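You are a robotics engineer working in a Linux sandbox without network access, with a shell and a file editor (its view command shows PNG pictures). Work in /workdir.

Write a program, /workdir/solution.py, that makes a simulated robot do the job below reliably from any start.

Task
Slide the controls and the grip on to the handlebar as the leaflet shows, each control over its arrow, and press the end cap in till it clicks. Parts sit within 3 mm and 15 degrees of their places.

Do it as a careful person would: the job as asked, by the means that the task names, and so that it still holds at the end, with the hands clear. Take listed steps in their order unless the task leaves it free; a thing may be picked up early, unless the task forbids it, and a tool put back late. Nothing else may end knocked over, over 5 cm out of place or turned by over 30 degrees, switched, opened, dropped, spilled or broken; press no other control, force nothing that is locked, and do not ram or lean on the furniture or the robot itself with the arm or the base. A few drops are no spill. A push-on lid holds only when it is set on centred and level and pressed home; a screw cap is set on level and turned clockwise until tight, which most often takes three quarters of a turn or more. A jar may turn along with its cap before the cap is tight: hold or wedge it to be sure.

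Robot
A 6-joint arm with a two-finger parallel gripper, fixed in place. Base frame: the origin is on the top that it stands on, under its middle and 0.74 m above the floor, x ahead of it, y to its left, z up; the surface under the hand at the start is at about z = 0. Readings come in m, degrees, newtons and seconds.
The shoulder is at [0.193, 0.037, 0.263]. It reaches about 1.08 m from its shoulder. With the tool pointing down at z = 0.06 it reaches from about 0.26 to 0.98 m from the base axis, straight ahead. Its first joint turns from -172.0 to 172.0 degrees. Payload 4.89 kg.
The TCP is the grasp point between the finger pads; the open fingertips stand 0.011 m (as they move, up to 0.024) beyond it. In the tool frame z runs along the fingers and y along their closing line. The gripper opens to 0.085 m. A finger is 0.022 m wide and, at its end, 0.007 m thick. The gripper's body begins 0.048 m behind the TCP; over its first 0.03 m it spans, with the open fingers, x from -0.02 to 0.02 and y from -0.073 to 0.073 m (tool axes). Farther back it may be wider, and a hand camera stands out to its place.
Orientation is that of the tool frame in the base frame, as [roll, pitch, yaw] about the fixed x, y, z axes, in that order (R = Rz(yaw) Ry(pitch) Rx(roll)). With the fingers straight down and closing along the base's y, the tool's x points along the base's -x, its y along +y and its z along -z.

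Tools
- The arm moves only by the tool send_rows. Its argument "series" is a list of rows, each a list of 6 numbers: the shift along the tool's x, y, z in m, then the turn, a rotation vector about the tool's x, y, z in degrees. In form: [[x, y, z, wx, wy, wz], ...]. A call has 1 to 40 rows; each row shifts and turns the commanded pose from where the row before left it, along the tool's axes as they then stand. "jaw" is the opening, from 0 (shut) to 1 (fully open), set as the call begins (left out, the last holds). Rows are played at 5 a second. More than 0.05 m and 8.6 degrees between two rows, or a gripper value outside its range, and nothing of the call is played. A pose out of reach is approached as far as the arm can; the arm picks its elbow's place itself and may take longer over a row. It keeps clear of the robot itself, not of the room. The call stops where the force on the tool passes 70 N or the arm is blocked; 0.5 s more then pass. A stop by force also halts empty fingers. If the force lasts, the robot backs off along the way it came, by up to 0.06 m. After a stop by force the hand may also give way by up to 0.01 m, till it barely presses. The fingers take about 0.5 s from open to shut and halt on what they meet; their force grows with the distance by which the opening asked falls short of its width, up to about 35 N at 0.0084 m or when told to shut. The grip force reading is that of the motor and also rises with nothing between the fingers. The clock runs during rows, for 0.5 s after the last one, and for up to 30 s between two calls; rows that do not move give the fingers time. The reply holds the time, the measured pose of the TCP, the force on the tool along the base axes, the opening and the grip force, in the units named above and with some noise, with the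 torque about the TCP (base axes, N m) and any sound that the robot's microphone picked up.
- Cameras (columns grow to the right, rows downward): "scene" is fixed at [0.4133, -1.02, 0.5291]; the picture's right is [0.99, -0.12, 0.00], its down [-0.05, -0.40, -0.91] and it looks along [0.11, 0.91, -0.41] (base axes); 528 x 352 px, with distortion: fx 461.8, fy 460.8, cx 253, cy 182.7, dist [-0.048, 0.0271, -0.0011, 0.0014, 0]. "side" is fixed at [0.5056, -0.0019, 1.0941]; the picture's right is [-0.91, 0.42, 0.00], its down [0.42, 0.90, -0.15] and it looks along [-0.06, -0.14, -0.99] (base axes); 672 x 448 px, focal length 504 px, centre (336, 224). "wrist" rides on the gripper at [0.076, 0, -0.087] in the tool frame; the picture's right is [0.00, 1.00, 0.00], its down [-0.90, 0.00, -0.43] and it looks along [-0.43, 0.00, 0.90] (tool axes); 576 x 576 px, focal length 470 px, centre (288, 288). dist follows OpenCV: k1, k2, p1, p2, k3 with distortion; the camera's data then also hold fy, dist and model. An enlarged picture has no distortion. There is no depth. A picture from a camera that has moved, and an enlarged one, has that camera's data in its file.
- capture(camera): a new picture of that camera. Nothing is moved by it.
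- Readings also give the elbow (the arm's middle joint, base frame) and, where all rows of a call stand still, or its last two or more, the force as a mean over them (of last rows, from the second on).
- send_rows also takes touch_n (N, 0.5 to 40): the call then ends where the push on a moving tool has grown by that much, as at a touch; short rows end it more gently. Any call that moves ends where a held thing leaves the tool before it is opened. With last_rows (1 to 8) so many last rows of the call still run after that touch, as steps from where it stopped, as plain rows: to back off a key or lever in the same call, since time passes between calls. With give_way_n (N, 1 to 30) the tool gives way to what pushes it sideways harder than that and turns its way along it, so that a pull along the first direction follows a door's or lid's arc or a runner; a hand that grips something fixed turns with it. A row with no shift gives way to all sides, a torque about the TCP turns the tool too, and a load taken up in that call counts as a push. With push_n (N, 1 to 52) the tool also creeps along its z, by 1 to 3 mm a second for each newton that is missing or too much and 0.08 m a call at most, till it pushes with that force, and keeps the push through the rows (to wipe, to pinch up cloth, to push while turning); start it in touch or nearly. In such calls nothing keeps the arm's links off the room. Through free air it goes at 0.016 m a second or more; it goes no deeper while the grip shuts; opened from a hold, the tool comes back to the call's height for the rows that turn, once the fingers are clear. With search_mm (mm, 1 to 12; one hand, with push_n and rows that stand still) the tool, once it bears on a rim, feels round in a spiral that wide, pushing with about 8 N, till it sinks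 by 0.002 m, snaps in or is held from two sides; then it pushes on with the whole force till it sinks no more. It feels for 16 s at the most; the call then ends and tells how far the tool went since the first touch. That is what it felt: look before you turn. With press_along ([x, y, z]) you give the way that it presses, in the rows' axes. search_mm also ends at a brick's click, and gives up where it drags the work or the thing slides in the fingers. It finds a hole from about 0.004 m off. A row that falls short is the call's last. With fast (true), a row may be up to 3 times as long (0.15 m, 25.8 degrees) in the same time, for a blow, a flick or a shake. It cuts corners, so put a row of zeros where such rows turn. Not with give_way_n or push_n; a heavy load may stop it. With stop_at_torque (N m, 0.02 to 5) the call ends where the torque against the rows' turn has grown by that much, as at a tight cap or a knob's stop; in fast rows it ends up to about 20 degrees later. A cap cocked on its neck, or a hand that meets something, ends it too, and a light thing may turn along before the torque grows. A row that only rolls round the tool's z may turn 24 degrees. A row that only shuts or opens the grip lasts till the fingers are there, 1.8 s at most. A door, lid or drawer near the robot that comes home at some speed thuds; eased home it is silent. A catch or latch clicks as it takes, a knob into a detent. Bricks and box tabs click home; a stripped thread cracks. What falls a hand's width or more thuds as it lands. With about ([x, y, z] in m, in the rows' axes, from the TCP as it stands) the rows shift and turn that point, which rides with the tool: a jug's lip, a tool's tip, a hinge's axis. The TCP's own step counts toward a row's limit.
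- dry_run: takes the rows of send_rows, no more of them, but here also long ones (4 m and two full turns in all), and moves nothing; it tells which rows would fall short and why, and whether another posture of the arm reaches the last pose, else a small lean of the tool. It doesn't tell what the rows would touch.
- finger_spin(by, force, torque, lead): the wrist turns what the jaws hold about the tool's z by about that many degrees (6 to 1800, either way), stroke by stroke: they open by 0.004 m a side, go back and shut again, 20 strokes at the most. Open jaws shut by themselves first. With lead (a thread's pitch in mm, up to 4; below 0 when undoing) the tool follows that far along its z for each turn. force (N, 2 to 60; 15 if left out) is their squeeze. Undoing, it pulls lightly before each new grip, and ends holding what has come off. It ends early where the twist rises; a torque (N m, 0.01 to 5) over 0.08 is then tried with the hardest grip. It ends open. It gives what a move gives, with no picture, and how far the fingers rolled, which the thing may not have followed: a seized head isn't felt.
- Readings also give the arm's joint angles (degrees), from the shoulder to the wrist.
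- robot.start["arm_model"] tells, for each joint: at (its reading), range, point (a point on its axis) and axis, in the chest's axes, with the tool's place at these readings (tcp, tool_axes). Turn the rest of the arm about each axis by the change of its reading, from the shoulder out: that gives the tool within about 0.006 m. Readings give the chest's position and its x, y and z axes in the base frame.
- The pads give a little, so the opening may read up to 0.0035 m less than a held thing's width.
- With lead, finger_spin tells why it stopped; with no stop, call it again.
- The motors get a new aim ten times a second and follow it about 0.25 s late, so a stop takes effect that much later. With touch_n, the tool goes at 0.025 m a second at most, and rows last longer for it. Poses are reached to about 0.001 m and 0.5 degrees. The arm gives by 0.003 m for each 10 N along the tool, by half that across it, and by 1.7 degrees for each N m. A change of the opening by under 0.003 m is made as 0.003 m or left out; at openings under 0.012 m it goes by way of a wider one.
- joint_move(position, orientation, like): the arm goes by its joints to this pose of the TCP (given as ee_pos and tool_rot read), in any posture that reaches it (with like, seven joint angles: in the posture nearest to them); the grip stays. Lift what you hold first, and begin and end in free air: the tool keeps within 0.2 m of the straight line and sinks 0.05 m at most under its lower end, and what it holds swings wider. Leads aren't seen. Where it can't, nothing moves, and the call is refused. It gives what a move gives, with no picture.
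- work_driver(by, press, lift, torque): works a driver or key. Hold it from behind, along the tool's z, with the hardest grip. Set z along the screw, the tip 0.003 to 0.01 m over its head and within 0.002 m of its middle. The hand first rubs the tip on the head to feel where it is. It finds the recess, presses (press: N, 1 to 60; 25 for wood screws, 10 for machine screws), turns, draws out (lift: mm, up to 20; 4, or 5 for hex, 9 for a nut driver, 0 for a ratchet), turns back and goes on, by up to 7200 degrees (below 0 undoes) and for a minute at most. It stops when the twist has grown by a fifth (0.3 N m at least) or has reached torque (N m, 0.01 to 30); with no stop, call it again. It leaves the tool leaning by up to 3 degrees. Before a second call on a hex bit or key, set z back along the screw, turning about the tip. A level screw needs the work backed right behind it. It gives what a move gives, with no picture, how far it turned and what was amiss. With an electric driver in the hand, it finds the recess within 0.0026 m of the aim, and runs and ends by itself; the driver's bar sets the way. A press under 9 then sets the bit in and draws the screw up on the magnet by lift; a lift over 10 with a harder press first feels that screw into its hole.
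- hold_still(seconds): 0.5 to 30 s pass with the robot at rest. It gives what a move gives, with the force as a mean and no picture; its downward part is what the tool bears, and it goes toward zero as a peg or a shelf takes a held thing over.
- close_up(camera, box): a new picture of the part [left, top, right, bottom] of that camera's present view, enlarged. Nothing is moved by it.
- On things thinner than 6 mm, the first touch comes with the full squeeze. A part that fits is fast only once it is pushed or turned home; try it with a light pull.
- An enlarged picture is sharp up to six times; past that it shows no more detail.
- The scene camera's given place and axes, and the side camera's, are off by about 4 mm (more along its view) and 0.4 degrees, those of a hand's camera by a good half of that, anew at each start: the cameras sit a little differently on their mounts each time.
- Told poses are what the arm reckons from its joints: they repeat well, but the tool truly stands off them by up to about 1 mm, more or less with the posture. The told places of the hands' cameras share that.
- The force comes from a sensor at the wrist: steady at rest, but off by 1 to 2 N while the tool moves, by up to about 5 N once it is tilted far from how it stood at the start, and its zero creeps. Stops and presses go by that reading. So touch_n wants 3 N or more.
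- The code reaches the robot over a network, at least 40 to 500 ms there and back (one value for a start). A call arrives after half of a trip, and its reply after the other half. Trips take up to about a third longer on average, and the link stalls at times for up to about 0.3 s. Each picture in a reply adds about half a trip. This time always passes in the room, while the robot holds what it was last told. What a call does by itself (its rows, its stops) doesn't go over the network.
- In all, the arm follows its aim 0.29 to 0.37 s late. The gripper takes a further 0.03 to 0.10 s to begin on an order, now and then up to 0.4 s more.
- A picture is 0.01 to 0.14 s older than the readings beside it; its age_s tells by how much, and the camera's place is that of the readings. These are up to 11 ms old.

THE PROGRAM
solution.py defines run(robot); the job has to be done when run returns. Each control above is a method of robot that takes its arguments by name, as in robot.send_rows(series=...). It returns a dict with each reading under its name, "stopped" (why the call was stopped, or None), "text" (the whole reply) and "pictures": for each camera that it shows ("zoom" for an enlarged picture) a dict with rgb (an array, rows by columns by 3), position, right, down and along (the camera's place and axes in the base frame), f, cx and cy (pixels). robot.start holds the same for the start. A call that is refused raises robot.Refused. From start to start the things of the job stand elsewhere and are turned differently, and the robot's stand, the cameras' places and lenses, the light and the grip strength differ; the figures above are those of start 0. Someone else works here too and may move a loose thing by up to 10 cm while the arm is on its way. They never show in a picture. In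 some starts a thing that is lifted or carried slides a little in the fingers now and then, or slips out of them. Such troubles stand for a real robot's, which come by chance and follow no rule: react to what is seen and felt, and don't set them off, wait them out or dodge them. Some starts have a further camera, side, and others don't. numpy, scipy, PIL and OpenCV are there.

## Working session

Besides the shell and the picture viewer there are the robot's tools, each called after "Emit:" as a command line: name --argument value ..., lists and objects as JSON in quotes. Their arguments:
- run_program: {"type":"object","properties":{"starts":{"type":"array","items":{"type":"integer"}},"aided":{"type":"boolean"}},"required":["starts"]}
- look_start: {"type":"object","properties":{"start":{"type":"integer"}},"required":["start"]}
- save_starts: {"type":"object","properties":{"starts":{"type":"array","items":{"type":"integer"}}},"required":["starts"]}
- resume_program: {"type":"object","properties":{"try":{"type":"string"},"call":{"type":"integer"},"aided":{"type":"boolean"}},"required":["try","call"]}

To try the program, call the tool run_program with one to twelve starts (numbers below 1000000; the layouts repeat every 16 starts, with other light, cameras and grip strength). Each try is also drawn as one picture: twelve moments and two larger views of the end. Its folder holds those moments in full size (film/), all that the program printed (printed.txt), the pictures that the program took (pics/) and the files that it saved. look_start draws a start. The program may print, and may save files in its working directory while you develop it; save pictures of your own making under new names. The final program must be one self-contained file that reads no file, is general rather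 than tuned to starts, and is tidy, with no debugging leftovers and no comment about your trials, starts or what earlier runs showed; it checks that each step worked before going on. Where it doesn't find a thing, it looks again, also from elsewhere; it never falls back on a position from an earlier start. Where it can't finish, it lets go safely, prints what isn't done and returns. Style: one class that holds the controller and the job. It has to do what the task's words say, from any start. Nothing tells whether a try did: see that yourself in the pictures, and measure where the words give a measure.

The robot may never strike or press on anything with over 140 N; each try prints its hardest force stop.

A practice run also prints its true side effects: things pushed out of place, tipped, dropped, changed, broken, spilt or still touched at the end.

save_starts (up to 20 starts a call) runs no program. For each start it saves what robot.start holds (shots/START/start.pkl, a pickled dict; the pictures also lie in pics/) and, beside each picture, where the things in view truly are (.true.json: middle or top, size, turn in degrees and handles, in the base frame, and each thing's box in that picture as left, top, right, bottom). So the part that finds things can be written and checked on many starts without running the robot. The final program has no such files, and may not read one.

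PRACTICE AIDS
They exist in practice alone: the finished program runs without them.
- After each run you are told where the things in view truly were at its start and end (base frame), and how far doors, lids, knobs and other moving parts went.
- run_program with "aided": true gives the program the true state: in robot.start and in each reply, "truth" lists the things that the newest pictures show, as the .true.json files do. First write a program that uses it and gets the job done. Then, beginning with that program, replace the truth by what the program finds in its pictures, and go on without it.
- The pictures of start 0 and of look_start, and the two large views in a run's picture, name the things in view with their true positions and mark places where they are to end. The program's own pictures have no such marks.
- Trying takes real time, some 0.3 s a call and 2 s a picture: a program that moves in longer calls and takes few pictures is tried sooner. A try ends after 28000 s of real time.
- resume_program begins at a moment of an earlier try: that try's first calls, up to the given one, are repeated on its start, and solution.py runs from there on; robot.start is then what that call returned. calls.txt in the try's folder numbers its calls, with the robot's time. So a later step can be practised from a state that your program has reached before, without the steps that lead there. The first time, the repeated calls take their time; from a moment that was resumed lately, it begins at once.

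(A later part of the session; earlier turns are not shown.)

```bash
cd /workdir; cat src/c_arm.py src/d_job.py
```

```text
# ----------------------------------------------------------------------------- arm and hand

SHOULDER = np.array([0.06, 0.0, 0.263])
UPPER_ARM, FOREARM, WRIST_SIDE, WRIST_LINK, HAND_LENGTH = 0.425, 0.392, 0.134, 0.1, 0.242
JOINT_RANGE = np.array([[-167, 167], [-92, 109], [14, 158], [-63, 270], [12, 168], [-171, 171]])
OPEN = 0.085
CAMERA_SLANT = 25.5


def arm_at(joints):
    """The tool's pose at these joint angles, and balls (x, y, z, radius) that cover the arm."""
    swivel, lift, bend, pitch, side, roll = np.radians(joints)
    out = np.array([np.cos(swivel), np.sin(swivel), 0])
    left = np.array([-out[1], out[0], 0])
    elbow = SHOULDER + UPPER_ARM * (np.sin(lift) * out + np.cos(lift) * UP)
    forward = np.sin(lift + bend) * out + np.cos(lift + bend) * UP
    wrist = elbow + FOREARM * forward
    slope = lift + bend - pitch
    link = np.cos(slope) * out - np.sin(slope) * UP
    normal = np.sin(slope) * out + np.cos(slope) * UP
    z = np.cos(side) * left - np.sin(side) * normal
    across = np.sin(side) * left + np.cos(side) * normal
    x = -np.cos(roll) * link + np.sin(roll) * across
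    y = np.cos(roll) * across + np.sin(roll) * link
    knee = wrist + WRIST_SIDE * left
    palm = knee + WRIST_LINK * link
    limbs = [(elbow + 0.138 * left, (SHOULDER + elbow) / 2 + 0.138 * left, 0.058, 4),
             (elbow, wrist + 0.02 * forward, 0.059, 10), (wrist, knee, 0.062, 4),
             (knee - 0.02 * link, palm - 0.02 * z, 0.058, 4), (palm, palm + 0.11 * z, 0.048, 5)]
    balls = np.concatenate([np.linspace([*a, r], [*b, r], n) for a, b, r, n in limbs])
    return frame(palm + HAND_LENGTH * z, np.c_[x, y, z]), balls


def joints_for(tool):
    """The joint angles, elbow up, that put the tool at this pose; None if it is out of reach."""
    x, z = tool[:3, 0], tool[:3, 2]
    palm = tool[:3, 3] - HAND_LENGTH * z - SHOULDER
    if norm(palm[:2]) < 0.2:
        return None
    swivel = np.arctan2(palm[1], palm[0]) - np.arcsin(WRIST_SIDE / norm(palm[:2]))
    out = np.array([np.cos(swivel), np.sin(swivel), 0])
    left = np.array([-out[1], out[0], 0])
    side = np.arccos(np.clip(z @ left, -1, 1))
    slope = np.arctan2(-z @ out, -z[2])
    link = np.cos(slope) * out - np.sin(slope) * UP
    roll = np.arctan2(-x @ np.cross(z, link), -x @ link)
    wrist = palm - WRIST_LINK * link
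    cosine = ((wrist @ out) ** 2 + wrist[2] ** 2 - UPPER_ARM ** 2 - FOREARM ** 2) / (2 * UPPER_ARM * FOREARM)
    if abs(cosine) >= 1:
        return None
    bend = np.arccos(cosine)
    lift = np.arctan2(wrist @ out, wrist[2]) - np.arctan2(FOREARM * np.sin(bend), UPPER_ARM + FOREARM * cosine)
    joints = np.degrees([swivel, lift, bend, lift + bend - slope, side, roll])
    return joints if np.all((joints > JOINT_RANGE[:, 0]) & (joints < JOINT_RANGE[:, 1])) else None


def fingertip(opening):
    """How far the fingertips stand beyond the TCP."""
    return (24 - 0.925 * (57.15 - np.sqrt(57.15 ** 2 - (opening / MM / 2 - 5) ** 2))) * MM


@functools.lru_cache(maxsize=None)
def hand_at(opening):
    """Boxes that cover the hand, points on them, and the fingers alone as points and as a shape."""
    gap, tip = opening / MM / 2, fingertip(opening) / MM
    finger = np.array([[(-11, 11), (gap, gap + 7), (tip - 37.5, tip)],
                       [(-10, 10), (gap + 7, gap + 14), (tip - 37.5, tip - 7)],
                       [(-15, 15), (gap + 2, gap + 26), (tip - 55, tip - 37.5)]])
    mirrored = finger.copy()
    mirrored[:, 1] = -finger[:, 1, ::-1]
    knuckle = 63 + gap / 4
    boxes = np.concatenate([finger, mirrored, [
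        [(-20, 20), (-knuckle, knuckle), (-95, tip - 70)], [(-20, 20), (-gap - 34, gap + 34), (-60, tip - 55)],
        [(-38, 38), (-38, 38), (-130, -88)], [(-56, -30), (-19, 19), (-120, -80)],
        [(35, 65), (-8, 8), (-125, -98)], [(62, 90), (-16, 16), (-115, -80)], [(62, 100), (-16, 16), (-115, -92)]]])

    def edges(chosen, count):
        corners = np.array([list(itertools.product(*box)) for box in chosen]) * MM
        pairs = [(i, i | bit) for i in range(8) for bit in (1, 2, 4) if not i & bit]
        return np.concatenate([np.linspace(corners[:, i], corners[:, j], count).reshape(-1, 3) for i, j in pairs])

    tips = np.unique(edges(boxes[[0, 1, 3, 4]], 5), axis=0)
    tips = tips[tips[:, 2] > (tip - 20) * MM]
    return SimpleNamespace(
        boxes=boxes * MM, tips=tips, points=np.r_[tips, np.unique(edges(boxes, 3), axis=0)],
        shape=solid(*[block(*box, GREY) for box in boxes[:8]], spacing=200))


def box_gaps(points, boxes):
    """Each point's distance from the nearest of the boxes, below zero inside one."""
    beyond = np.maximum(boxes[:, :, 0] - points[:, None], points[:, None] - boxes[:, :, 1])
    outside = np.sqrt(np.sum(np.maximum(beyond, 0) ** 2, axis=2))
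    return np.min(outside + np.minimum(beyond.max(axis=2), 0), axis=1)


# Table, board, back wall and side wall in the kit's frame; the stand's plate in its own; the
# leaflet leaning behind the board; the robot's pedestal and mast in the base frame.
BENCH = np.array([[(-2, 2), (-2, 2), (-1, 0)], [(-0.3115, 0.3115), (-0.1315, 0.1115), (-1, 0.009)],
                  [(-2, 2), (0.33, 1), (0, 2)], [(0.6, 1), (-2, 2), (0, 2)], [(-1, -0.55), (-0.02, 1), (0, 0.13)]])
PLATE = np.array([[(-0.074, 0.074), (-0.074, 0.074), (-1, LABEL_TOP)]])
LEAFLET = np.array([[(-0.55, -0.027), (0, 0.4), (-0.1, 0.335)]])
LEAFLET_POSE = frame((0, 0.128, 0)) @ turn(x=-34)
PEDESTAL = np.array([[(-0.12, 0.154), (-0.219, 0.125), (0.06, 0.103)], [(-0.115, 0.115), (-0.115, 0.115), (0, 0.06)],
                     [(-0.109, -0.059), (-0.198, -0.148), (0, 2)], [(-0.03, 0.15), (-0.09, 0.09), (0, 0.34)]])


# ----------------------------------------------------------------------------------- grasps

def pinch(centre, closing, width, *contact):
    """Two opposite places on a part: their middle, the closing line, and where the pads bear (mm)."""
    line = np.concatenate([np.linspace(a, b, 21) for a, b in zip(contact[::2], contact[1::2])])
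    return SimpleNamespace(centre=np.array(centre) * MM, closing=np.array(closing, float),
                           width=width * MM, contact=line * MM)


def round_pinches(width, low, high, centre, azimuths=(0,)):
    return [pinch((0, 0, centre), turn(z=a)[:3, 1], width, (0, 0, low), (0, 0, high)) for a in azimuths]


def lengthwise(low, high, half_width, bottom, top):
    x, z = (low + high) / 2, (bottom + top) / 2
    return [pinch((x, 0, z), (1, 0, 0), high - low, (x, 0, bottom), (x, 0, top), (x, -half_width, z), (x, half_width, z))]


def endwise(radius, height):
    z = height / 2
    return [pinch((0, 0, z), (0, 0, 1), height, (0, -radius, z), (0, radius, z), (-radius, 0, z), (radius, 0, z))]


ASKEW = (0, -20, 20, -38, 38)
PINCHES = {
    "display": [pinch((29.2, 0, 21), (0, 1, 0), 41.8, (26, 0, 3), (26, 0, 31), (32.5, 0, 3), (32.5, 0, 31))]
    + round_pinches(30.8, 0, 20, 10) + lengthwise(-21.3, 36.3, 4, 2, 18) + endwise(15, 20),
    "bell": round_pinches(30.8, 0, 14, 7, ASKEW) + lengthwise(-21.3, 56.6, 4, 2, 12) + endwise(15, 14)
    + [pinch((39.9, 0, 10), (0, 1, 0), 33.5, (39.9, 0, 7), (39.9, 0, 13))],
    "lever": round_pinches(30.8, 0, 20, 10, ASKEW) + lengthwise(-21.3, 55.4, 4, 2, 18) + endwise(15, 20)
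    + [pinch((53, 0, 70), (1, 0, 0.04), 10.4, (53, -5, 58), (53, 5, 82))],
    "throttle": round_pinches(38.7, 0, 22, 11, ASKEW) + lengthwise(-19.35, 49.7, 7, 3, 18) + endwise(19, 22),
    "collar": round_pinches(34.8, 0, 10, 5) + endwise(17, 10),
    "grip": round_pinches(32.6, 0, 90, 76) + round_pinches(32, 0, 90, 45),
    "cap": round_pinches(32, 14, 22, 20) + round_pinches(16.6, 3, 14, 7),
}


@functools.lru_cache(maxsize=None)
def grasps(name):
    """(pinch, the tool's pose in the part's frame) for the ways in which the hand fits round a part."""
    found = []
    for where in PINCHES[name]:
        y = where.closing / norm(where.closing)
        x = np.cross(y, -UP) / norm(y[:2]) if y[2] < 1 else np.array([1.0, 0, 0])
        hand = hand_at(round(where.width + 0.003, 4))
        for side, lean in itertools.product((0, 180), np.arange(-180, 180, 7.5)):
            if side and name in ROUND:
                continue
            tool = frame(where.centre, np.c_[x, y, np.cross(x, y)]) @ turn(z=side) @ turn(y=lean)
            tool = tool @ frame((0, 0, 0.0095 - fingertip(where.width)))
            if abs(lean) < 70 and y[2] < 1:
                lowest = 0.015 if name == "cap" else 0.002
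                tool = raised(tool, max(0, lowest - apply(tool, hand.tips)[:, 2].min()))
            if box_gaps(apply(inv(tool), SHAPES[name].skin), hand.boxes).min() > 0.7 * MM:
                found.append((where, tool))
    return found


def bearing(where, tool):
    """How long a stretch of the part (mm) the pads bear on, with the tool at this pose on it."""
    x, _, z = apply(inv(tool), where.contact).T
    covered = where.contact[(np.abs(x) < 0.0105) & (z < fingertip(where.width) - 0.5 * MM) & (z > -0.014)]
    return norm(np.ptp(covered, axis=0)) / MM if len(covered) else 0.0


def off_axis(where):
    """What it costs to hold a part by these places rather than close to its bore."""
    return 0.3 * (norm(where.centre[:2]) / MM + max(0, where.width / MM - 45))


def twins(name, pose):
    """The poses that can't be told from this one."""
    if name not in ROUND:
        return [pose]
    up = pose[2, :3]
    if norm(up[:2]) > 0.05:
        pose = pose @ turn(z=heading(up))
    ends = [pose]
    if name != "cap":
        ends.append(pose @ frame(2 * SHAPES[name].middle * UP) @ turn(y=180))
    return [end @ turn(z=yaw) for end in ends for yaw in range(0, 360, 30)]


# -------------------------------------------------------------------------------------- job

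ORDER = ("display", "bell", "lever", "throttle", "collar", "grip", "cap")
# Each part's place on the bar: the height of its lower end, and the arrow that it points along.
SEATS = {"display": (49, 270), "bell": (69, 180), "lever": (83, 90), "throttle": (103, 0),
         "collar": (125, 0), "grip": (135, 0), "cap": (212, 0)}
STILL = [0.0] * 6
SURE = 0.6
HEADROOM = 0.15


class HandlebarFitter:
    """Finds the kit with the cameras and fits its parts one by one.

    A step that doesn't work out raises RuntimeError; the part is then put down and looked for anew.
    """

    def __init__(self, robot):
        self.robot = robot
        self.read(robot.start)
        self.asked = self.tool
        camera = robot.start["pictures"]["wrist"]
        self.lens = inv(self.tool) @ make_view(camera).pose
        self.focal, self.pixels = camera["f"], camera["rgb"].shape[0]
        self.lens_fix = np.eye(4)
        self.white = None
        self.jaw = OPEN
        self.kit = self.stand = None
        self.loose, self.fitted, self.merits = {}, {}, {}
        self.held = None
        self.survey_count = 0

    # ---- moving

    def read(self, reply):
        self.reply = reply
        self.tool = frame(reply["ee_pos"], Rotation.from_euler("xyz", reply["tool_rot"], degrees=True).as_matrix())
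        self.joints = np.array(reply["joint angles"])[[0, 1, 3, 4, 5, 6]]

    def send(self, rows, **options):
        """Play rows, keeping track of the pose asked for; gives why they were stopped, if they were."""
        for first in range(0, len(rows), 40):
            series = [[float(v) for v in row] for row in rows[first:first + 40]]
            self.read(self.robot.send_rows(series=series, **options))
            if self.reply["stopped"] or "push_n" in options:
                self.asked = self.tool
                return self.reply["stopped"]
            self.asked = functools.reduce(np.matmul, map(twist, series), self.asked)
        return None

    def follow(self, poses, **options):
        return self.send([step_between(a, b) for a, b in zip([self.asked, *poses], poses)], **options)

    def slide(self, goal, stride=0.02, **options):
        """Go straight to a pose; gives why the move was stopped, if it was."""
        change = step_between(self.asked, goal)
        count = int(max(norm(change[:3]) / stride, norm(change[3:]) / 6)) + 1
        return self.follow([self.asked @ twist(change * (k + 1) / count) for k in range(count)], **options)

    def feel(self):
        """The force on the tool at rest."""
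        self.send([STILL] * 3)
        return np.array(self.reply.get("mean force", self.reply["contact_force"]))

    def set_jaw(self, opening):
        self.jaw = round(min(opening, OPEN), 3)
        self.send([STILL] * 4, jaw=self.jaw / OPEN)

    def travel(self, goal):
        """Go to a pose by a way that keeps clear of everything known."""
        way = self.route(self.joints, joints_for(goal))
        if way is None:
            raise RuntimeError("there is no free way for the arm")
        rows, last = [], self.asked
        for start, end in zip(way, way[1:]):
            for count in itertools.count(1):
                poses = [arm_at(joints)[0] for joints in np.linspace(start, end, count + 1)[1:]]
                steps = np.array([step_between(a, b) for a, b in zip([last] + poses, poses)])
                if norm(steps[:, :3], axis=1).max() < 0.045 and norm(steps[:, 3:], axis=1).max() < 8.4:
                    break
            rows += [*steps, STILL]
            last = poses[-1]
        stopped = self.send(rows)
        left = step_between(self.asked, self.tool)
        self.asked = self.asked @ twist(left * (1 if norm(left[:3]) > 0.002 else 0.3))
        if stopped or norm(step_between(self.tool, goal)[:3]) > 0.006:
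            raise RuntimeError(f"the arm didn't arrive ({stopped})")

    # ---- keeping clear

    def things(self, without=None, close=None, room=0.0):
        """Points on the bar and the parts, with the room to leave round each.

        The part named by without is left out, or else taken at the pose close, with that room.
        """
        sets = [(apply(self.stand, BAR.skin), 0)]
        sets += [(apply(pose, SHAPES[n].skin), 0) for n, pose in self.fitted.items() if n != without]
        sets += [(apply(pose, SHAPES[n].skin), 0.004) for n, pose in self.loose.items() if n != without]
        if close is not None:
            sets.append((apply(close, SHAPES[without].skin), room))
        points = np.concatenate([skin for skin, _ in sets])
        return SimpleNamespace(points=points, tree=cKDTree(points),
                               room=np.concatenate([np.full(len(skin), room) for skin, room in sets]))

    def floor(self, points, spread=0.0):
        """The height of the table, the board or the stand's plate under the points."""
        level = np.zeros(np.shape(points)[:-1])
        for pose, box in ((self.kit, BENCH[1]), (self.stand, PLATE[0])):
            local = apply(inv(pose), points)[..., :2]
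            level = np.where(np.all((local > box[:2, 0] - spread) & (local < box[:2, 1] + spread), axis=-1),
                             box[2, 1], level)
        return level

    def room_gaps(self, points):
        return np.min([box_gaps(apply(inv(pose), points), boxes) for pose, boxes in (
            (self.kit, BENCH), (self.stand, PLATE), (self.kit @ LEAFLET_POSE, LEAFLET), (np.eye(4), PEDESTAL))], axis=0)

    def clearance(self, joints, opening, things, load=None):
        """The least gap between the arm, the hand or its load and anything else."""
        if joints is None:
            return -1.0
        tool, balls = arm_at(joints)
        hand = hand_at(round(opening, 3))
        local = apply(inv(tool), things.points)
        near = np.all((local > (-0.08, -0.1, -0.15)) & (local < (0.125, 0.1, 0.05)), axis=1)
        gaps = [0.025, self.room_gaps(apply(tool, hand.points)).min(),
                np.min(self.room_gaps(balls[:, :3]) - balls[:, 3]),
                np.min(things.tree.query(balls[:, :3], distance_upper_bound=0.1)[0] - balls[:, 3]),
                np.min(box_gaps(local[near], hand.boxes) - things.room[near], initial=1),
                np.min(box_gaps(apply(inv(tool), balls[:13, :3]), hand.boxes) - balls[:13, 3])]
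        if load is not None:
            carried = apply(tool, load)
            gaps += [self.room_gaps(carried).min(), things.tree.query(carried, distance_upper_bound=0.03)[0].min()]
        return min(gaps)

    def free_line(self, start, end, opening, things, margin=1.2 * MM, load=None):
        """Whether the hand can go straight from one pose to another."""
        change = step_between(start, end)
        return all(self.clearance(joints_for(start @ twist(change * k)), opening, things, load) > margin
                   for k in np.linspace(0, 1, int(norm(change[:3]) / 0.012) + 2))

    def load(self):
        return apply(self.held.pose, SHAPES[self.held.name].skin[::6]) if self.held else None

    def route(self, start, goal):
        """Joint angles to pass through.  Where it can, the way keeps above anything that stands on the bench."""
        if goal is None:
            return None
        things, load = self.things(), self.load()
        opening = self.held.width if self.held else self.jaw
        points = np.concatenate([hand_at(round(opening, 3)).tips] + [load] * (load is not None))

        def gap(joints):
            inside = np.all((joints > JOINT_RANGE[:, 0] - 3) & (joints < JOINT_RANGE[:, 1] + 3))
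            return self.clearance(joints if inside else None, opening, things, load)

        def lowest(joints):
            tool = arm_at(joints)[0]
            return tool[:2, 3], apply(tool, points)[:, 2].min()

        ends = [(joints, gap(joints) - MM, *lowest(joints)) for joints in (start, goal)]

        def samples(a, b):
            return np.linspace(a, b, int(np.max(np.abs(np.subtract(b, a)) * (1, 1, 1, 0.4, 0.4, 0.2)) / 1.2) + 2)

        @functools.lru_cache(maxsize=None)
        def high(a, b):
            return all(height > min(HEADROOM, *(low - 0.008 + 2 * max(0, norm(place - spot) - 0.025)
                                                for _, _, spot, low in ends))
                       for place, height in map(lowest, samples(a, b)))

        @functools.lru_cache(maxsize=None)
        def free(a, b, margin):
            return all(gap(joints) > min(margin, *(least + 0.001 * np.abs(joints - end).max() for end, least, _, _ in ends))
                       for joints in samples(a, b)[::-1])

        lifts = [np.array([0, -a, b, b - a, 0, 0]) for a, b in (
            (0, 0), (3, -4), (8, 0), (6, -9), (16, 0), (10, -14), (26, 0), (20, -25), (36, 0), (30, 25), (45, 10))]
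        ways = [[start, start + a, goal + b, goal] for a, b in itertools.product(lifts, repeat=2)]
        ways.sort(key=lambda way: np.abs(np.diff(way, axis=0) * (1, 1, 1, 0.6, 0.6, 0.6)).max(axis=1).sum())
        middle = (start + goal) / 2
        chance = np.random.default_rng(0)
        ways += [[start, start + lifts[k % 5], middle + chance.normal((0, -25, 0, -25, 0, 0), (15, 15, 20, 25, 20, 40)),
                  goal + lifts[k // 5 % 5], goal] for k in range(50)]
        ways = [[tuple(joints) for k, joints in enumerate(way) if k == 0 or np.any(joints != way[k - 1])] for way in ways]
        for (keep_high, margin), way in itertools.product(((True, 0.018), (True, 0.009), (False, 0.012)), ways):
            legs = list(zip(way, way[1:]))
            if (not keep_high or all(high(*leg) for leg in legs)) and all(free(*leg, margin) for leg in legs):
                return way
        return None

    # ---- looking

    def aim(self, point, distance, azimuth, slant):
        """The tool's pose that looks at a point from this azimuth, slant degrees off the vertical."""
        camera = hand_axes(azimuth, CAMERA_SLANT - slant) @ self.lens
        camera[:3, 3] = point - distance * camera[:3, 2]
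        return camera @ inv(self.lens)

    def look_from(self, point, distance, slant, avoid=(), prefer=None, without=None):
        """Bring the camera to a free place with a free view of the point; gives the azimuth taken."""
        things, others = self.things(), self.things(without)
        options = []
        for azimuth, (further, steeper) in itertools.product(range(0, 360, 15), ((0, 0), (0.05, 0.15), (0.12, 0.4))):
            tool = self.aim(point, distance + further, azimuth, slant * (1 - steeper))
            joints = joints_for(tool)
            if joints is None:
                continue
            sight = np.linspace(point, (tool @ self.lens)[:3, 3], 24)[4:]
            cost = np.abs((joints - self.joints) * (1, 1, 1, 0.6, 0.6, 0.5)).max() + 900 * further
            cost += 8000 * max(0, 0.03 - others.tree.query(sight)[0].min()) + 200 * (self.room_gaps(sight).min() < 0.005)
            cost += sum(3 * max(0, 85 - abs((azimuth - used + 180) % 360 - 180)) for used in avoid)
            if prefer is not None:
                cost += 3 * abs((azimuth - prefer + 180) % 360 - 180)
            options.append((cost, azimuth, tool, joints))
        for _, azimuth, tool, joints in sorted(options, key=lambda option: option[0]):
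            if self.clearance(joints, OPEN, things) > 0.02 and self.route(self.joints, joints):
                self.travel(tool)
                if self.jaw < OPEN and not self.held:
                    self.set_jaw(OPEN)
                return azimuth
        raise RuntimeError("the camera can't get a view")

    def picture(self, point=None, size=None):
        """A view by the hand's camera, enlarged to this size round a point if one is given."""
        if point is None:
            picture, distance = self.robot.capture(camera="wrist")["pictures"]["wrist"], self.tool[2, 3] + 0.1
        else:
            local = apply(inv(self.tool @ self.lens), point)
            distance = local[2]
            half = int(np.clip(self.focal * size / distance / 2, self.pixels / 12, self.pixels / 2))
            u, v = np.clip(self.pixels / 2 + self.focal * local[:2] / distance, half, self.pixels - half).astype(int)
            box = [int(edge) for edge in (u - half, v - half, u + half, v + half)]
            picture = self.robot.close_up(camera="wrist", box=box)["pictures"]["zoom"]
        view = make_view(picture, self.white, distance)
        view.pose = view.pose @ self.lens_fix
        view.tool = view.pose @ inv(self.lens)
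        fingers = hand_at(round(float(self.reply["opening"]), 3)).shape
        view.fingers = view.hidden = grown(draw(fingers, view.tool, view)[0], 0.004 * view.f)
        return view

    def mask(self, view, *without):
        """Mark what the fingers, the stand and all parts but these cover in a view."""
        view.hidden = view.fingers.copy()
        others = [(SHAPES[n], pose) for n, pose in {**self.loose, **self.fitted}.items() if n not in without]
        for shape, pose in [(BAR, self.stand)] + [(LABEL, self.stand)] * bool(without) + others:
            if apply(inv(view.pose) @ pose, shape.corners)[:, 2].min() > 0.01:
                view.hidden |= grown(draw(shape, pose, view)[0], 0.006 * view.f)
        return view

    # ---- finding the stand

    def glimpses(self):
        """Views in which the stand may show, the cheapest first."""
        for picture in self.robot.start["pictures"].values():
            yield make_view(picture, distance=1.0)
        for camera, picture in self.robot.start["pictures"].items():
            if camera != "wrist":
                height, width = picture["rgb"].shape[:2]
                white = np.percentile(picture["rgb"].reshape(-1, 3), 80, axis=0)
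                tiles = sorted(itertools.product((-1.5, -0.5, 0.5, 1.5), repeat=2), key=norm)
                for x, y in [(0, 0)] + tiles:
                    box = [int(size * (0.5 + 0.21 * at + 0.17 * side))
                           for side in (-1, 1) for size, at in ((width, x), (height, y))]
                    yield make_view(self.robot.close_up(camera=camera, box=box)["pictures"]["zoom"], white, 1.0)
        outward = self.tool[:3, 3] * (1, 1, 0) / norm(self.tool[:2, 3])
        self.slide(raised(self.tool, 0.5 - self.tool[2, 3]), 0.03)
        for azimuth in range(-150, 151, 50):
            self.slide(frame(0.42 * outward + 0.5 * UP) @ hand_axes(heading(outward) + 160 + azimuth, 0), 0.03)
            yield self.picture()

    def find_stand(self):
        """Find the stand, then fit its label from several sides; that also trues the hand's camera."""
        for view in self.glimpses():
            merit, self.stand = find_label(view)
            if merit > 0.6:
                break
        else:
            raise RuntimeError("the stand isn't to be seen")
        self.kit = self.stand
        label = apply(self.stand, (0, 0, LABEL_TOP))
        self.look_from(label + self.stand[:3, :3] @ (0.05, 0.05, 0), 0.5, 0)
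        view = self.picture()
        merit, stand = find_label(view)
        if merit < 0.55:
            raise RuntimeError("the stand isn't where it seemed to be")
        self.kit = self.stand = refine(LABEL, stand, [self.mask(view)], (5, 5, 0.1, 0.1, 0.1, 5), (8, 5, 3, 2))[0]
        blank = apply(self.stand, [(x, y, LABEL_TOP) for x in (-0.05, 0.05) for y in (-0.05, 0.05)])
        self.white = np.median(sample(view.raw, project(view, blank)[0]), axis=0)
        views, used = [], []
        for slant in (12, 30, 30, 12):
            used.append(self.look_from(apply(self.stand, (0, 0, LABEL_TOP)), 0.33, slant, used))
            views.append(self.mask(self.picture(apply(self.stand, (0, 0, LABEL_TOP)), 0.22)))
        stand, share, self.lens_fix = refine(LABEL, self.stand, views, (5, 5, 0.2, 0.03, 0.03, 5), lens=True)
        if share < 0.5:
            raise RuntimeError("the stand's label can't be made out")
        self.lens = self.lens @ self.lens_fix
        self.kit = self.stand = frame(stand[:3, 3] * (1, 1, 0)) @ turn(z=heading(stand[:3, 0]))
```

```bash
cd /workdir; cat src/e_job.py
```

```text
    # ---- finding the parts

    def forget(self, name):
        self.loose.pop(name, None)
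        self.merits.pop(name, None)

    def spot_parts(self, view):
        """Bring what is known of the loose parts in line with an overview, the best matches first."""
        names = [name for name in ORDER if name not in self.fitted]
        self.mask(view, *names)
        for name, pose in list(self.loose.items()):
            in_sight, right = showing(SHAPES[name], pose, view)
            if in_sight > 0.75 and right < 0.35:
                self.forget(name)
            elif right > 0.35 and self.merits[name] > SURE:
                names.remove(name)
        self.mask(view, *names, None)
        matches = []
        for name in names:
            for place in blobs(view, MARK[name]):
                if self.room_gaps(place[None] * (1, 1, 0) + 0.04 * UP)[0] > 0.005:
                    merit, _, pose = find_part(name, view, place, self.floor(place), RESTS[name][:1])[0]
                    matches.append((merit, name, pose, place))
        self.claim(view, names, [match[:3] for match in matches], SURE)
        matches = [match[:3] for match in matches] + [
            (merit - 0.04, name, pose) for _, name, _, place in matches
            if name in names and not sample(view.hidden, project(view, place[None])[0])[0]
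            for merit, _, pose in find_part(name, view, place, self.floor(place), RESTS[name][1:])[:1]]
        self.claim(view, names, matches, 0.4)

    def claim(self, view, names, matches, enough):
        """Give each of the names its best match that no better one overlaps, and strike it off."""
        for merit, name, pose in sorted(matches, key=lambda match: -match[0]):
            canvas = draw(SHAPES[name], pose, view)[0]
            if merit > enough and name in names and np.mean(view.hidden[(canvas > 0) & (canvas != GREY)]) < 0.4:
                names.remove(name)
                view.hidden |= grown(canvas * (canvas != GREY), 0.004 * view.f)
                middle = apply(pose, SHAPES[name].middle)
                rivals = [n for n, other in self.loose.items()
                          if n == name or norm(apply(other, SHAPES[n].middle) - middle) < 0.025]
                if all(merit > self.merits[n] for n in rivals):
                    for rival in rivals:
                        self.forget(rival)
                    self.loose[name], self.merits[name] = pose, merit

    def survey(self, *first):
        """Look over the bench, from one place after another, until all the loose parts are known for sure."""
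        places = [(-0.17, 0, 0), (0.2, -0.03, 0), (0, -0.2, 10), (0.05, 0.1, 20), (-0.3, -0.1, 15), (0.35, 0.05, 20),
                  (0.3, -0.25, 10)]
        self.survey_count += 1
        for point, slant in [(point, 5) for point in first] + [(apply(self.kit, (x, y, 0.02)), s) for x, y, s in places]:
            if all(name in self.fitted or self.merits.get(name, 0) > SURE for name in ORDER):
                return
            try:
                self.look_from(point, 0.48, slant + 8 * (self.survey_count % 3 - 1))
            except RuntimeError:
                continue
            self.spot_parts(self.picture())

    def locate(self, name):
        """Measure where and how a loose part lies, from above and from two sides."""
        shape = SHAPES[name]
        if name not in self.loose:
            self.survey()
        if name not in self.loose:
            raise RuntimeError("it isn't to be seen")
        point, size = apply(self.loose[name], shape.middle), 2 * shape.radius + 0.045
        self.look_from(point, 0.3, 10, without=name)
        self.spot_parts(self.picture())
        self.survey(point) if len(self.loose) + len(self.fitted) < len(ORDER) else None
        if name not in self.loose:
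            raise RuntimeError("it isn't to be seen")
        if norm(apply(self.loose[name], shape.middle) - point) > 0.02 or not self.in_view(point):
            point = apply(self.loose[name], shape.middle)
            self.look_from(point, 0.3, 10, without=name)
        views = [self.mask(self.picture(point, size + 0.02), name)]
        matches = find_part(name, views[0], point, self.floor(point), RESTS[name])
        if matches[0][0] < 0.4:
            self.forget(name)
            raise RuntimeError("it isn't where it was")
        point, used = apply(matches[0][2], shape.middle), []
        for _ in range(2):
            used.append(self.look_from(point, 0.28, 44, used, without=name))
            views.append(self.mask(self.picture(point, size), name))
        pose, share = self.best_fit(name, views, matches)
        if share < 0.5:
            self.forget(name)
            raise RuntimeError("its outline doesn't fit")
        self.loose[name], self.merits[name] = pose, max(share, SURE + 0.01)

    def in_view(self, point):
        local = apply(inv(self.tool @ self.lens), point)
        return local[2] < 0.43 and angle(local, UP) < 10

    def best_fit(self, name, views, matches):
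        """Refine the likeliest ways of lying, level and askew, and keep the one that fits best."""
        shape, starts, fits = SHAPES[name], {}, []
        for merit, up, pose in matches:
            if merit > matches[0][0] - 0.15:
                starts.setdefault(up, pose)
        for tip in [(0, 0)] + [20 * turn(z=a)[:2, 0] for a in range(0, 360, 90)]:
            for up, pose in starts.items():
                pivot = frame(apply(pose, shape.middle), self.kit[:3, :3])
                pose, share, _ = refine(shape, pivot @ turn(*tip) @ inv(pivot) @ pose, views,
                                        (15, 15, 12, 20, 20, 20), (9, 6, 4, 2.5, 1.5, 1, 0.7))
                skin = apply(pose, shape.skin)
                afloat = abs(np.min(skin[:, 2] - self.floor(skin, -2 * MM)))
                fits.append((pose, share - 25 * max(0, afloat - 2 * MM) - 0.03 * (up != (0, 0, 1))))
            if max(share for _, share in fits) > 0.85:
                break
        pose, share = max(fits, key=lambda fit: fit[1])
        if angle(pose[:3, 2], UP) < 7:
            middle = apply(pose, shape.middle)
            level = resting(shape, UP, heading(pose[:3, 0]), middle, self.floor(middle))
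            level, level_share, _ = refine(shape, level, views, (3, 3, 0.7, 0.01, 0.01, 5), (2.5, 1.5, 1, 0.7))
            if level_share > share - 0.07:
                return level, level_share
        return pose, share

    def check_hold(self):
        """Make sure that the part is still in the fingers and measure how it sits there."""
        held = self.held
        shape = SHAPES[held.name]
        if abs(self.reply["opening"] - held.width) > 0.004:
            raise RuntimeError("it isn't in the fingers as it should be")
        view = self.picture(apply(self.tool @ held.pose, shape.middle), 2 * shape.radius + 0.025)
        z = held.pose[:3, 2] * (1, 0, 1)
        z = z / norm(z) if norm(z) > 0.5 else UP
        axes = (view.tool @ frame(axes=np.c_[np.cross((0, 1, 0), z), (0, 1, 0), z]))[:3, :3]
        fits = []
        for slid, tipped in itertools.product(((0, 0, 0), (0, 0, -0.007), (0, 0, 0.007)), (0, -14, 14)):
            pivot = frame(apply(view.tool, (0, 0, 0.013)), axes)
            start = pivot @ frame(slid) @ turn(y=tipped) @ inv(pivot) @ view.tool @ held.pose
            fits.append(refine(shape, start, [view], (6, 1.5, 6, 0.6, 10, 8), (4, 2.5, 1.5, 1, 0.6, 0.4), axes)[:2])
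            if fits[-1][1] > 0.8:
                break
        pose, share = max(fits, key=lambda fit: fit[1])
        if share < 0.45:
            raise RuntimeError("its outline in the fingers doesn't fit")
        held.pose = inv(view.tool) @ pose

    # ---- planning

    def seat(self, name):
        height, azimuth = SEATS[name]
        return self.stand @ frame(height * MM * UP) @ turn(z=azimuth)

    def way_out(self, tool, opening, things):
        """A pose to which the open hand can draw straight back, or None."""
        back = -tool[:3, 2]
        for length, way in itertools.product((0.06, 0.1), (back, UP, back * (1, 1, 0.3))):
            clear = frame(length * way / norm(way)) @ tool
            if self.clearance(joints_for(clear), opening, things) > 0.008 and self.free_line(tool, clear, opening, things):
                return clear
        return None

    def plan_mount(self, name, hold, width, margin=1.2 * MM, yaws=None):
        """How to take a part, held thus, down the bar, and how far above its seat to let it go."""
        things, opening, best = self.things(name), width + 0.008, None
        for yaw in yaws or range(0, 360, 30 if name in ROUND else 360):
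            seat = self.seat(name) @ turn(z=yaw)
            tool = seat @ inv(hold)
            over = raised(tool, BAR_TOP + 0.02 - seat[2, 3])
            joints = joints_for(over)
            if tool[2, 0] < -0.2 or tool[2, 2] > -0.25 or joints is None or joints_for(tool) is None:
                continue
            cost = 0.02 * angle(tool[:3, 2], -UP) + 0.15 * max(0, abs(joints[4] - 90) - 45) \
                + 0.1 * max(0, abs(joints[5]) - 130) + 0.1 * max(0, 45 - joints[2]) + 0.002 * abs(joints[5])
            if best and cost > best.cost:
                continue
            drop = next((drop for drop in np.arange(0, 0.02 + 0.012 * (margin < 0.002), 0.002)
                         if self.clearance(joints_for(raised(tool, drop)), opening, things) > min(margin + MM, 2.2 * MM)), None)
            if drop is None or not self.free_line(raised(tool, drop + 0.008), over, opening, things, margin):
                continue
            gap = self.clearance(joints_for(raised(tool, drop + 0.008)), opening, things)
            cost += 0.35 * drop / MM + 0.8 * max(0, 7 - gap / MM)
            if best is None or cost < best.cost:
                away = self.way_out(raised(tool, drop), opening, self.things(name, raised(seat, drop), -2.5 * MM))
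                if away is not None:
                    best = SimpleNamespace(cost=cost, yaw=yaw, seat=seat, tool=tool, over=over, drop=drop,
                                           opening=opening, away=away)
        return best

    def picks(self, name, pose, costs):
        """The free ways to pick up a part that lies at this pose, best first.

        costs maps the numbers of the grasps that will do to what they cost later on.
        """
        shape, queue = SHAPES[name], []
        for twin, (number, cost) in itertools.product(twins(name, pose), costs.items()):
            where, grasp = grasps(name)[number]
            tool = twin @ grasp
            if tool[2, 2] < -0.4:
                cost += 0.01 * angle(tool[:3, 2], -UP)
                queue += [(cost + tight - min(bearing(where, grasp), 20), len(queue) + k, None,
                           SimpleNamespace(cost=cost + tight, part=twin, tool=tool, where=where, width=where.width,
                                           opening=min(where.width + slack, OPEN), slack=slack))
                          for k, (slack, tight) in enumerate(((0.016, 0), (0.009, 0.5), (0.0055, 3)))]
        others, things = self.things(name), self.things(name, pose)
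        heapq.heapify(queue)
        while queue:
            _, number, lifted, pick = heapq.heappop(queue)
            if not lifted:
                full = bearing(pick.where, inv(pick.part) @ pick.tool)
                tips = apply(pick.tool, np.concatenate([hand_at(round(w, 3)).tips for w in (pick.width, pick.opening)]))
                pick.tool = raised(pick.tool, max(0, np.max(self.floor(tips, pick.slack / 4) + 0.002 - tips[:, 2])))
                length = bearing(pick.where, inv(pick.part) @ pick.tool)
                if length > min(5.5, 0.6 * full):
                    pick.cost -= min(length, 20)
                    heapq.heappush(queue, (pick.cost, number, True, pick))
                continue
            joints = joints_for(pick.tool)
            if min(self.clearance(joints, pick.width, others), self.clearance(joints, pick.opening, things)) > 1.2 * MM:
                pick.near, pick.hold = self.way_out(pick.tool, pick.opening, things), inv(pick.tool) @ pick.part
                core = apply(pick.hold, 0.8 * shape.skin[::6] + 0.2 * shape.middle)
                for pick.lifted in (raised(pick.tool, 0.05), pick.near) if pick.near is not None else ():
                    if self.free_line(raised(pick.tool, 0.003), pick.lifted, pick.width, others, load=core):
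                        yield pick
                        break

    def free_places(self, name, near):
        """Level places with room round them, within easy reach, the nearest first."""
        things = self.things(name)
        grid = apply(self.kit, [(x, y, 0) for x in np.arange(-0.33, 0.42, 0.03) for y in np.arange(-0.31, 0.1, 0.03)])
        span = SHAPES[name].radius + 0.012
        grid[:, 2] = self.floor(grid)
        room = cKDTree(things.points[:, :2]).query(grid[:, :2])[0] - span
        good = (self.floor(grid, span) == self.floor(grid, -span)) & (grid[:, 2] < 0.015) & (room > 0.03) \
            & (self.room_gaps(grid + 0.15 * UP) > 0.12)
        cost = norm(grid - near, axis=1) + 4 * np.maximum(0, 0.1 - room) \
            + 3 * np.maximum(0, np.abs(norm(grid - SHOULDER * (1, 1, 0), axis=1) - 0.56) - 0.08)
        places = []
        for place in grid[good][np.argsort(cost[good])]:
            if all(norm(place - other) > 0.1 for other in places):
                places.append(place)
        return places[:4]

    def plan_put(self, name, hold, width, targets):
        """How to set a part, held thus, down at the first of these poses that the hand can manage."""
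        things = self.things(name)
        for target, drop in itertools.product(targets, (0, 0.003)):
            tool = raised(target, drop) @ inv(hold)
            if tool[2, 2] < -0.35 and self.clearance(joints_for(tool), width + 0.01, things) > 1.2 * MM \
                    and self.free_line(tool, raised(tool, 0.05), width, things, MM):
                away = self.way_out(raised(tool, MM), width + 0.01, self.things(name, target, -2.5 * MM))
                if away is not None:
                    return SimpleNamespace(target=target, tool=tool, away=away, opening=width + 0.01)
        return None

    def plan(self, name):
        """Choose a pick, and the poses to set the part down at if it can't go to the bar from that pick."""
        pose, shape = self.loose[name], SHAPES[name]
        mounts = {number: self.plan_mount(name, inv(grasp), where.width, 5.5 * MM)
                  for number, (where, grasp) in enumerate(grasps(name))
                  if grasp[2, 2] < -0.3 and grasp[2, 0] > -0.01 and where.width < 0.045 and where.closing[2] < 1}
        costs = {number: mount.cost + off_axis(grasps(name)[number][0]) for number, mount in mounts.items() if mount}
        if not costs:
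            raise RuntimeError("the hand can't take it down the bar")
        ideal = min(cost - min(bearing(*grasps(name)[number]), 20) for number, cost in costs.items())
        direct = next(self.picks(name, pose, costs), None)
        if direct and direct.cost < ideal + 8:
            return direct, None
        places = self.free_places(name, pose[:3, 3])
        targets = []
        for place, yaw in itertools.product(places, range(0, 360, 360 if name in ROUND else 20)):
            target = resting(shape, UP, yaw, place, place[2])
            then = next(self.picks(name, target, costs), None)
            if then and (direct is None or then.cost < direct.cost - 5):
                targets += [(then.cost + 0.01 * len(targets), twin) for twin in twins(name, target) if twin[2, 2] > 0]
        stages = [[target for _, target in sorted(targets, key=lambda pair: pair[0])]]
        if direct is None:
            stages += [[resting(shape, up, yaw, place, place[2]) for place in places for yaw in range(0, 360, 30)]
                       for up in HALFWAY.get(name, []) if angle(up, UP) < angle(pose[:3, 2], UP) - 30]
        for targets in filter(None, stages):
            upright = {number: off_axis(where) for number, (where, grasp) in enumerate(grasps(name))
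                       if (targets[0] @ grasp)[2, 2] < -0.35}
            for pick in self.picks(name, pose, upright):
                if self.plan_put(name, pick.hold, pick.width, targets):
                    return pick, targets
        if direct is None:
            raise RuntimeError("the hand can't get at it")
        return direct, None

    # ---- handling

    def take(self, name, pick):
        """Shut the fingers on the part, after a last look from close by."""
        shape = SHAPES[name]
        self.set_jaw(pick.opening)
        self.travel(pick.near)
        view = self.mask(self.picture(apply(pick.part, shape.middle), 2 * shape.radius + 0.03), name)
        pose, share, _ = refine(shape, pick.part, [view], (3, 3, 0.15, 0.2, 0.2, 0.2 if name in ROUND else 4),
                                (3, 2, 1.2, 0.8))
        if share < 0.4 or norm(pose[:3, 3] - pick.part[:3, 3]) > 0.005:
            raise RuntimeError("it isn't where it was")
        tool = pose @ inv(pick.hold)
        if self.slide(tool @ twist(0.6 * step_between(tool, pick.near))) or self.slide(tool, 0.004, touch_n=6):
            self.slide(pick.near)
            raise RuntimeError("the fingers met something")
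        self.set_jaw(0)
        if abs(self.reply["opening"] - pick.width) > 0.003:
            self.set_jaw(pick.opening)
            self.slide(pick.near)
            raise RuntimeError("the fingers didn't shut on it")
        self.held = SimpleNamespace(name=name, pose=inv(self.tool) @ pose, width=pick.width)

    def pick_up(self, name, pick):
        self.take(name, pick)
        self.forget(name)
        self.slide(frame((pick.lifted - pick.tool)[:3, 3]) @ self.asked, 0.01)
        self.check_hold()

    def holding(self):
        return self.held is not None and self.reply["opening"] > 0.6 * self.held.width

    def let_go(self, opening, away):
        """Open the fingers and draw them back by this shift."""
        self.held = None
        self.set_jaw(opening)
        self.slide(frame(away) @ self.asked, 0.01)

    def put_down(self, targets=None):
        """Set the held part down, at one of these poses or else wherever there is room, and let go."""
        held, shape = self.held, SHAPES[self.held.name]
        now = self.tool @ held.pose
        anywhere = [resting(shape, up, heading(now[:3, 0]) + yaw, place, place[2])
                    for up in (UP, now[2, :3], -held.pose[2, :3]) for place in self.free_places(held.name, now[:3, 3])
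                    for yaw in sorted(range(-180, 180, 30), key=abs)]
        put = self.plan_put(held.name, held.pose, held.width, (targets or []) + anywhere)
        if put is None:
            raise RuntimeError("there is no room to set it down")
        self.travel(raised(put.tool, 0.05))
        if not self.slide(raised(put.tool, 0.012), 0.012):
            self.slide(raised(put.tool, -0.0007), 0.001, touch_n=3.5)
        if self.holding():
            self.loose[held.name], self.merits[held.name] = put.target, SURE + 0.01
        self.let_go(put.opening, (put.away - put.tool)[:3, 3])

    def beside(self, over):
        """A pose near this one from which the camera sees the bar's end past the fingers and the part."""
        view = SimpleNamespace(pose=self.lens, f=self.focal, centre=self.pixels / 2)
        size = (self.pixels,) * 2
        covered = grown(draw(hand_at(round(self.held.width, 3)).shape, np.eye(4), view, size)[0]
                        | draw(SHAPES[self.held.name], self.held.pose, view, size)[0], 25)
        things = self.things()
        for distance, azimuth in itertools.product((0.04, 0.05, 0.06, 0.07, 0.085), range(0, 360, 20)):
            tool = frame(distance * turn(z=azimuth)[:3, 0]) @ over
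            rim = project(view, apply(inv(tool) @ self.stand, BORE.corners))[0]
            if not sample(covered, rim, 1).any() and self.clearance(joints_for(tool), self.held.width, things) > 0.012:
                return tool
        raise RuntimeError("the bar's end can't be seen past it")

    def sight_bar(self):
        """Measure the bar's end and shift the stand, with what is on it, to suit."""
        view = self.picture(apply(self.stand, BAR_TOP * UP), 0.055)
        fits = [refine(BORE, self.stand @ frame((x, y, 0)), [view], (5, 5, 0.3, 0.01, 0.01, 0.01), (3, 2, 1, 0.5))[:2]
                for x, y in itertools.product((0, -0.006, 0.006), repeat=2)]
        stand, share = max(fits, key=lambda fit: fit[1])
        if share < 0.6:
            raise RuntimeError("the bar's end isn't where it was")
        moved = frame((stand - self.stand)[:3, 3] * (1, 1, 0))
        self.stand = moved @ self.stand
        self.fitted = {name: moved @ pose for name, pose in self.fitted.items()}

    def side_push(self, unloaded):
        return (np.array(self.reply["contact_force"]) - unloaded) * (1, 1, 0)

    def thread(self, mount, unloaded):
        """Start the part on the bar by light pecks, following the push of its chamfer; gives whether it went on."""
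        entry = raised(mount.tool, BAR_TOP - mount.seat[2, 3])
        for offset in [0 * UP] + [1.8 * MM * turn(z=azimuth)[:3, 0] for azimuth in (0, 180, 90, 270)]:
            aim, height = frame(offset) @ entry, 0.0045
            self.slide(raised(aim, height), 0.006)
            for _ in range(5):
                stopped = self.follow([raised(aim, h) for h in np.arange(height, -0.008, -0.0007)], touch_n=3.5)
                if not self.holding():
                    raise RuntimeError("it slipped out over the bar")
                before, height = height, self.tool[2, 3] - entry[2, 3] + 0.0007
                if not stopped or height < -0.0045:
                    return True
                push = self.side_push(unloaded)
                aim = frame((self.tool - aim)[:3, 3] * (1, 1, 0)) @ aim
                if norm(push) > 0.55:
                    aim = frame(0.6 * MM * push / norm(push)) @ aim
                elif height > before - 0.0005:
                    break
        return False

    def lower(self, end, unloaded):
        """Guide the held part down the bar to the tool's pose end, giving way where the bar pushes it aside."""
        end = frame((self.asked - end)[:3, 3] * (1, 1, 0)) @ end
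        stops = 0
        while self.holding() and stops < 4 and self.asked[2, 3] - end[2, 3] > 0.0005:
            left = self.asked[2, 3] - end[2, 3]
            end = frame(np.clip(self.side_push(unloaded) / 7000, -MM, MM)) @ end
            if left > 0.006:
                stopped = self.slide(raised(end, max(0.004, left - 0.03)), 0.003, touch_n=5)
            else:
                stopped = self.slide(end, 0.001, touch_n=4)
            stops = stops + 1 + (left < 0.006) if stopped else 0

    def mount(self):
        """Take the held part to the bar, thread it on, guide it down and let go."""
        name = self.held.name
        mount = self.plan_mount(name, self.held.pose, self.held.width)
        for _ in range(3):
            if mount is None:
                raise RuntimeError("it sits too awkwardly in the fingers")
            self.travel(self.beside(mount.over))
            self.sight_bar()
            self.check_hold()
            mount = self.plan_mount(name, self.held.pose, self.held.width, yaws=[mount.yaw])
            if mount is None:
                continue
            self.slide(mount.over)
            unloaded = self.feel()
            self.fitted[name] = mount.seat
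            if self.thread(mount, unloaded):
                end = raised(mount.tool, mount.drop)
                self.lower(end, unloaded)
                self.let_go(mount.opening, (mount.away - end)[:3, 3])
                return
            self.slide(mount.over)
            del self.fitted[name]
        raise RuntimeError("it won't go on to the bar")

    def check_seat(self, name):
        """Find a part on the bar; gives its pose, or None if it isn't there."""
        seat, shape = self.seat(name), SHAPES[name]
        point = apply(seat, shape.middle)
        self.look_from(point, 0.27, 55, prefer=None if name in ROUND else heading(seat[:3, 0]), without=name)
        view = self.mask(self.picture(point, 2 * shape.radius + 0.05), name)
        fits = [refine(shape, raised(seat, high), [view], (0.7, 0.7, 8, 1, 1, 12), (5, 3, 2, 1.2, 0.8))[:2]
                for high in (0, 0.008, 0.016, 0.026)]
        pose, share = max(fits, key=lambda fit: fit[1])
        return pose, share

    def press_cap(self):
        """Push the end cap home with the shut fingers."""
        self.set_jaw(0)
        top = apply(self.seat("cap"), (0, 0, 0.024))
        things = self.things()
        options = [frame(top + (fingertip(0) + 0.02) * UP) @ hand_axes(azimuth, 0) for azimuth in range(0, 360, 30)]
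        options = [tool for tool in options if self.clearance(joints_for(tool), 0, things) > 0.012]
        tool = min(options, key=lambda tool: np.abs(joints_for(tool) - self.joints).max())
        self.travel(tool)
        self.slide(raised(tool, -0.024), 0.002, touch_n=4)
        for _ in range(3):
            self.send([STILL] * 12, push_n=12 + 12 * _)
        self.slide(raised(tool, 0.04))

    def fit(self, name):
        """Get one part on to its seat."""
        reason = None
        for _ in range(8):
            try:
                if self.held:
                    self.recover()
                self.locate(name)
                pick, targets = self.plan(name)
                self.pick_up(name, pick)
                if targets:
                    self.put_down(targets)
                    continue
                self.mount()
                if name == "cap":
                    self.press_cap()
                self.check_seat(name)
                return
            except RuntimeError as error:
                reason = error
                print(f"{name}: {error}")
        raise RuntimeError(f"the {name} isn't fitted: {reason}")

    def recover(self):
        """After a setback, set down what the hand still holds."""
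        if self.holding():
            self.put_down()
        self.held = None

    def run(self):
        try:
            self.find_stand()
            self.survey()
            for name in ORDER:
                self.fit(name)
        except RuntimeError as error:
            print(f"Not done: {error}")


def run(robot):
    HandlebarFitter(robot).run()
```

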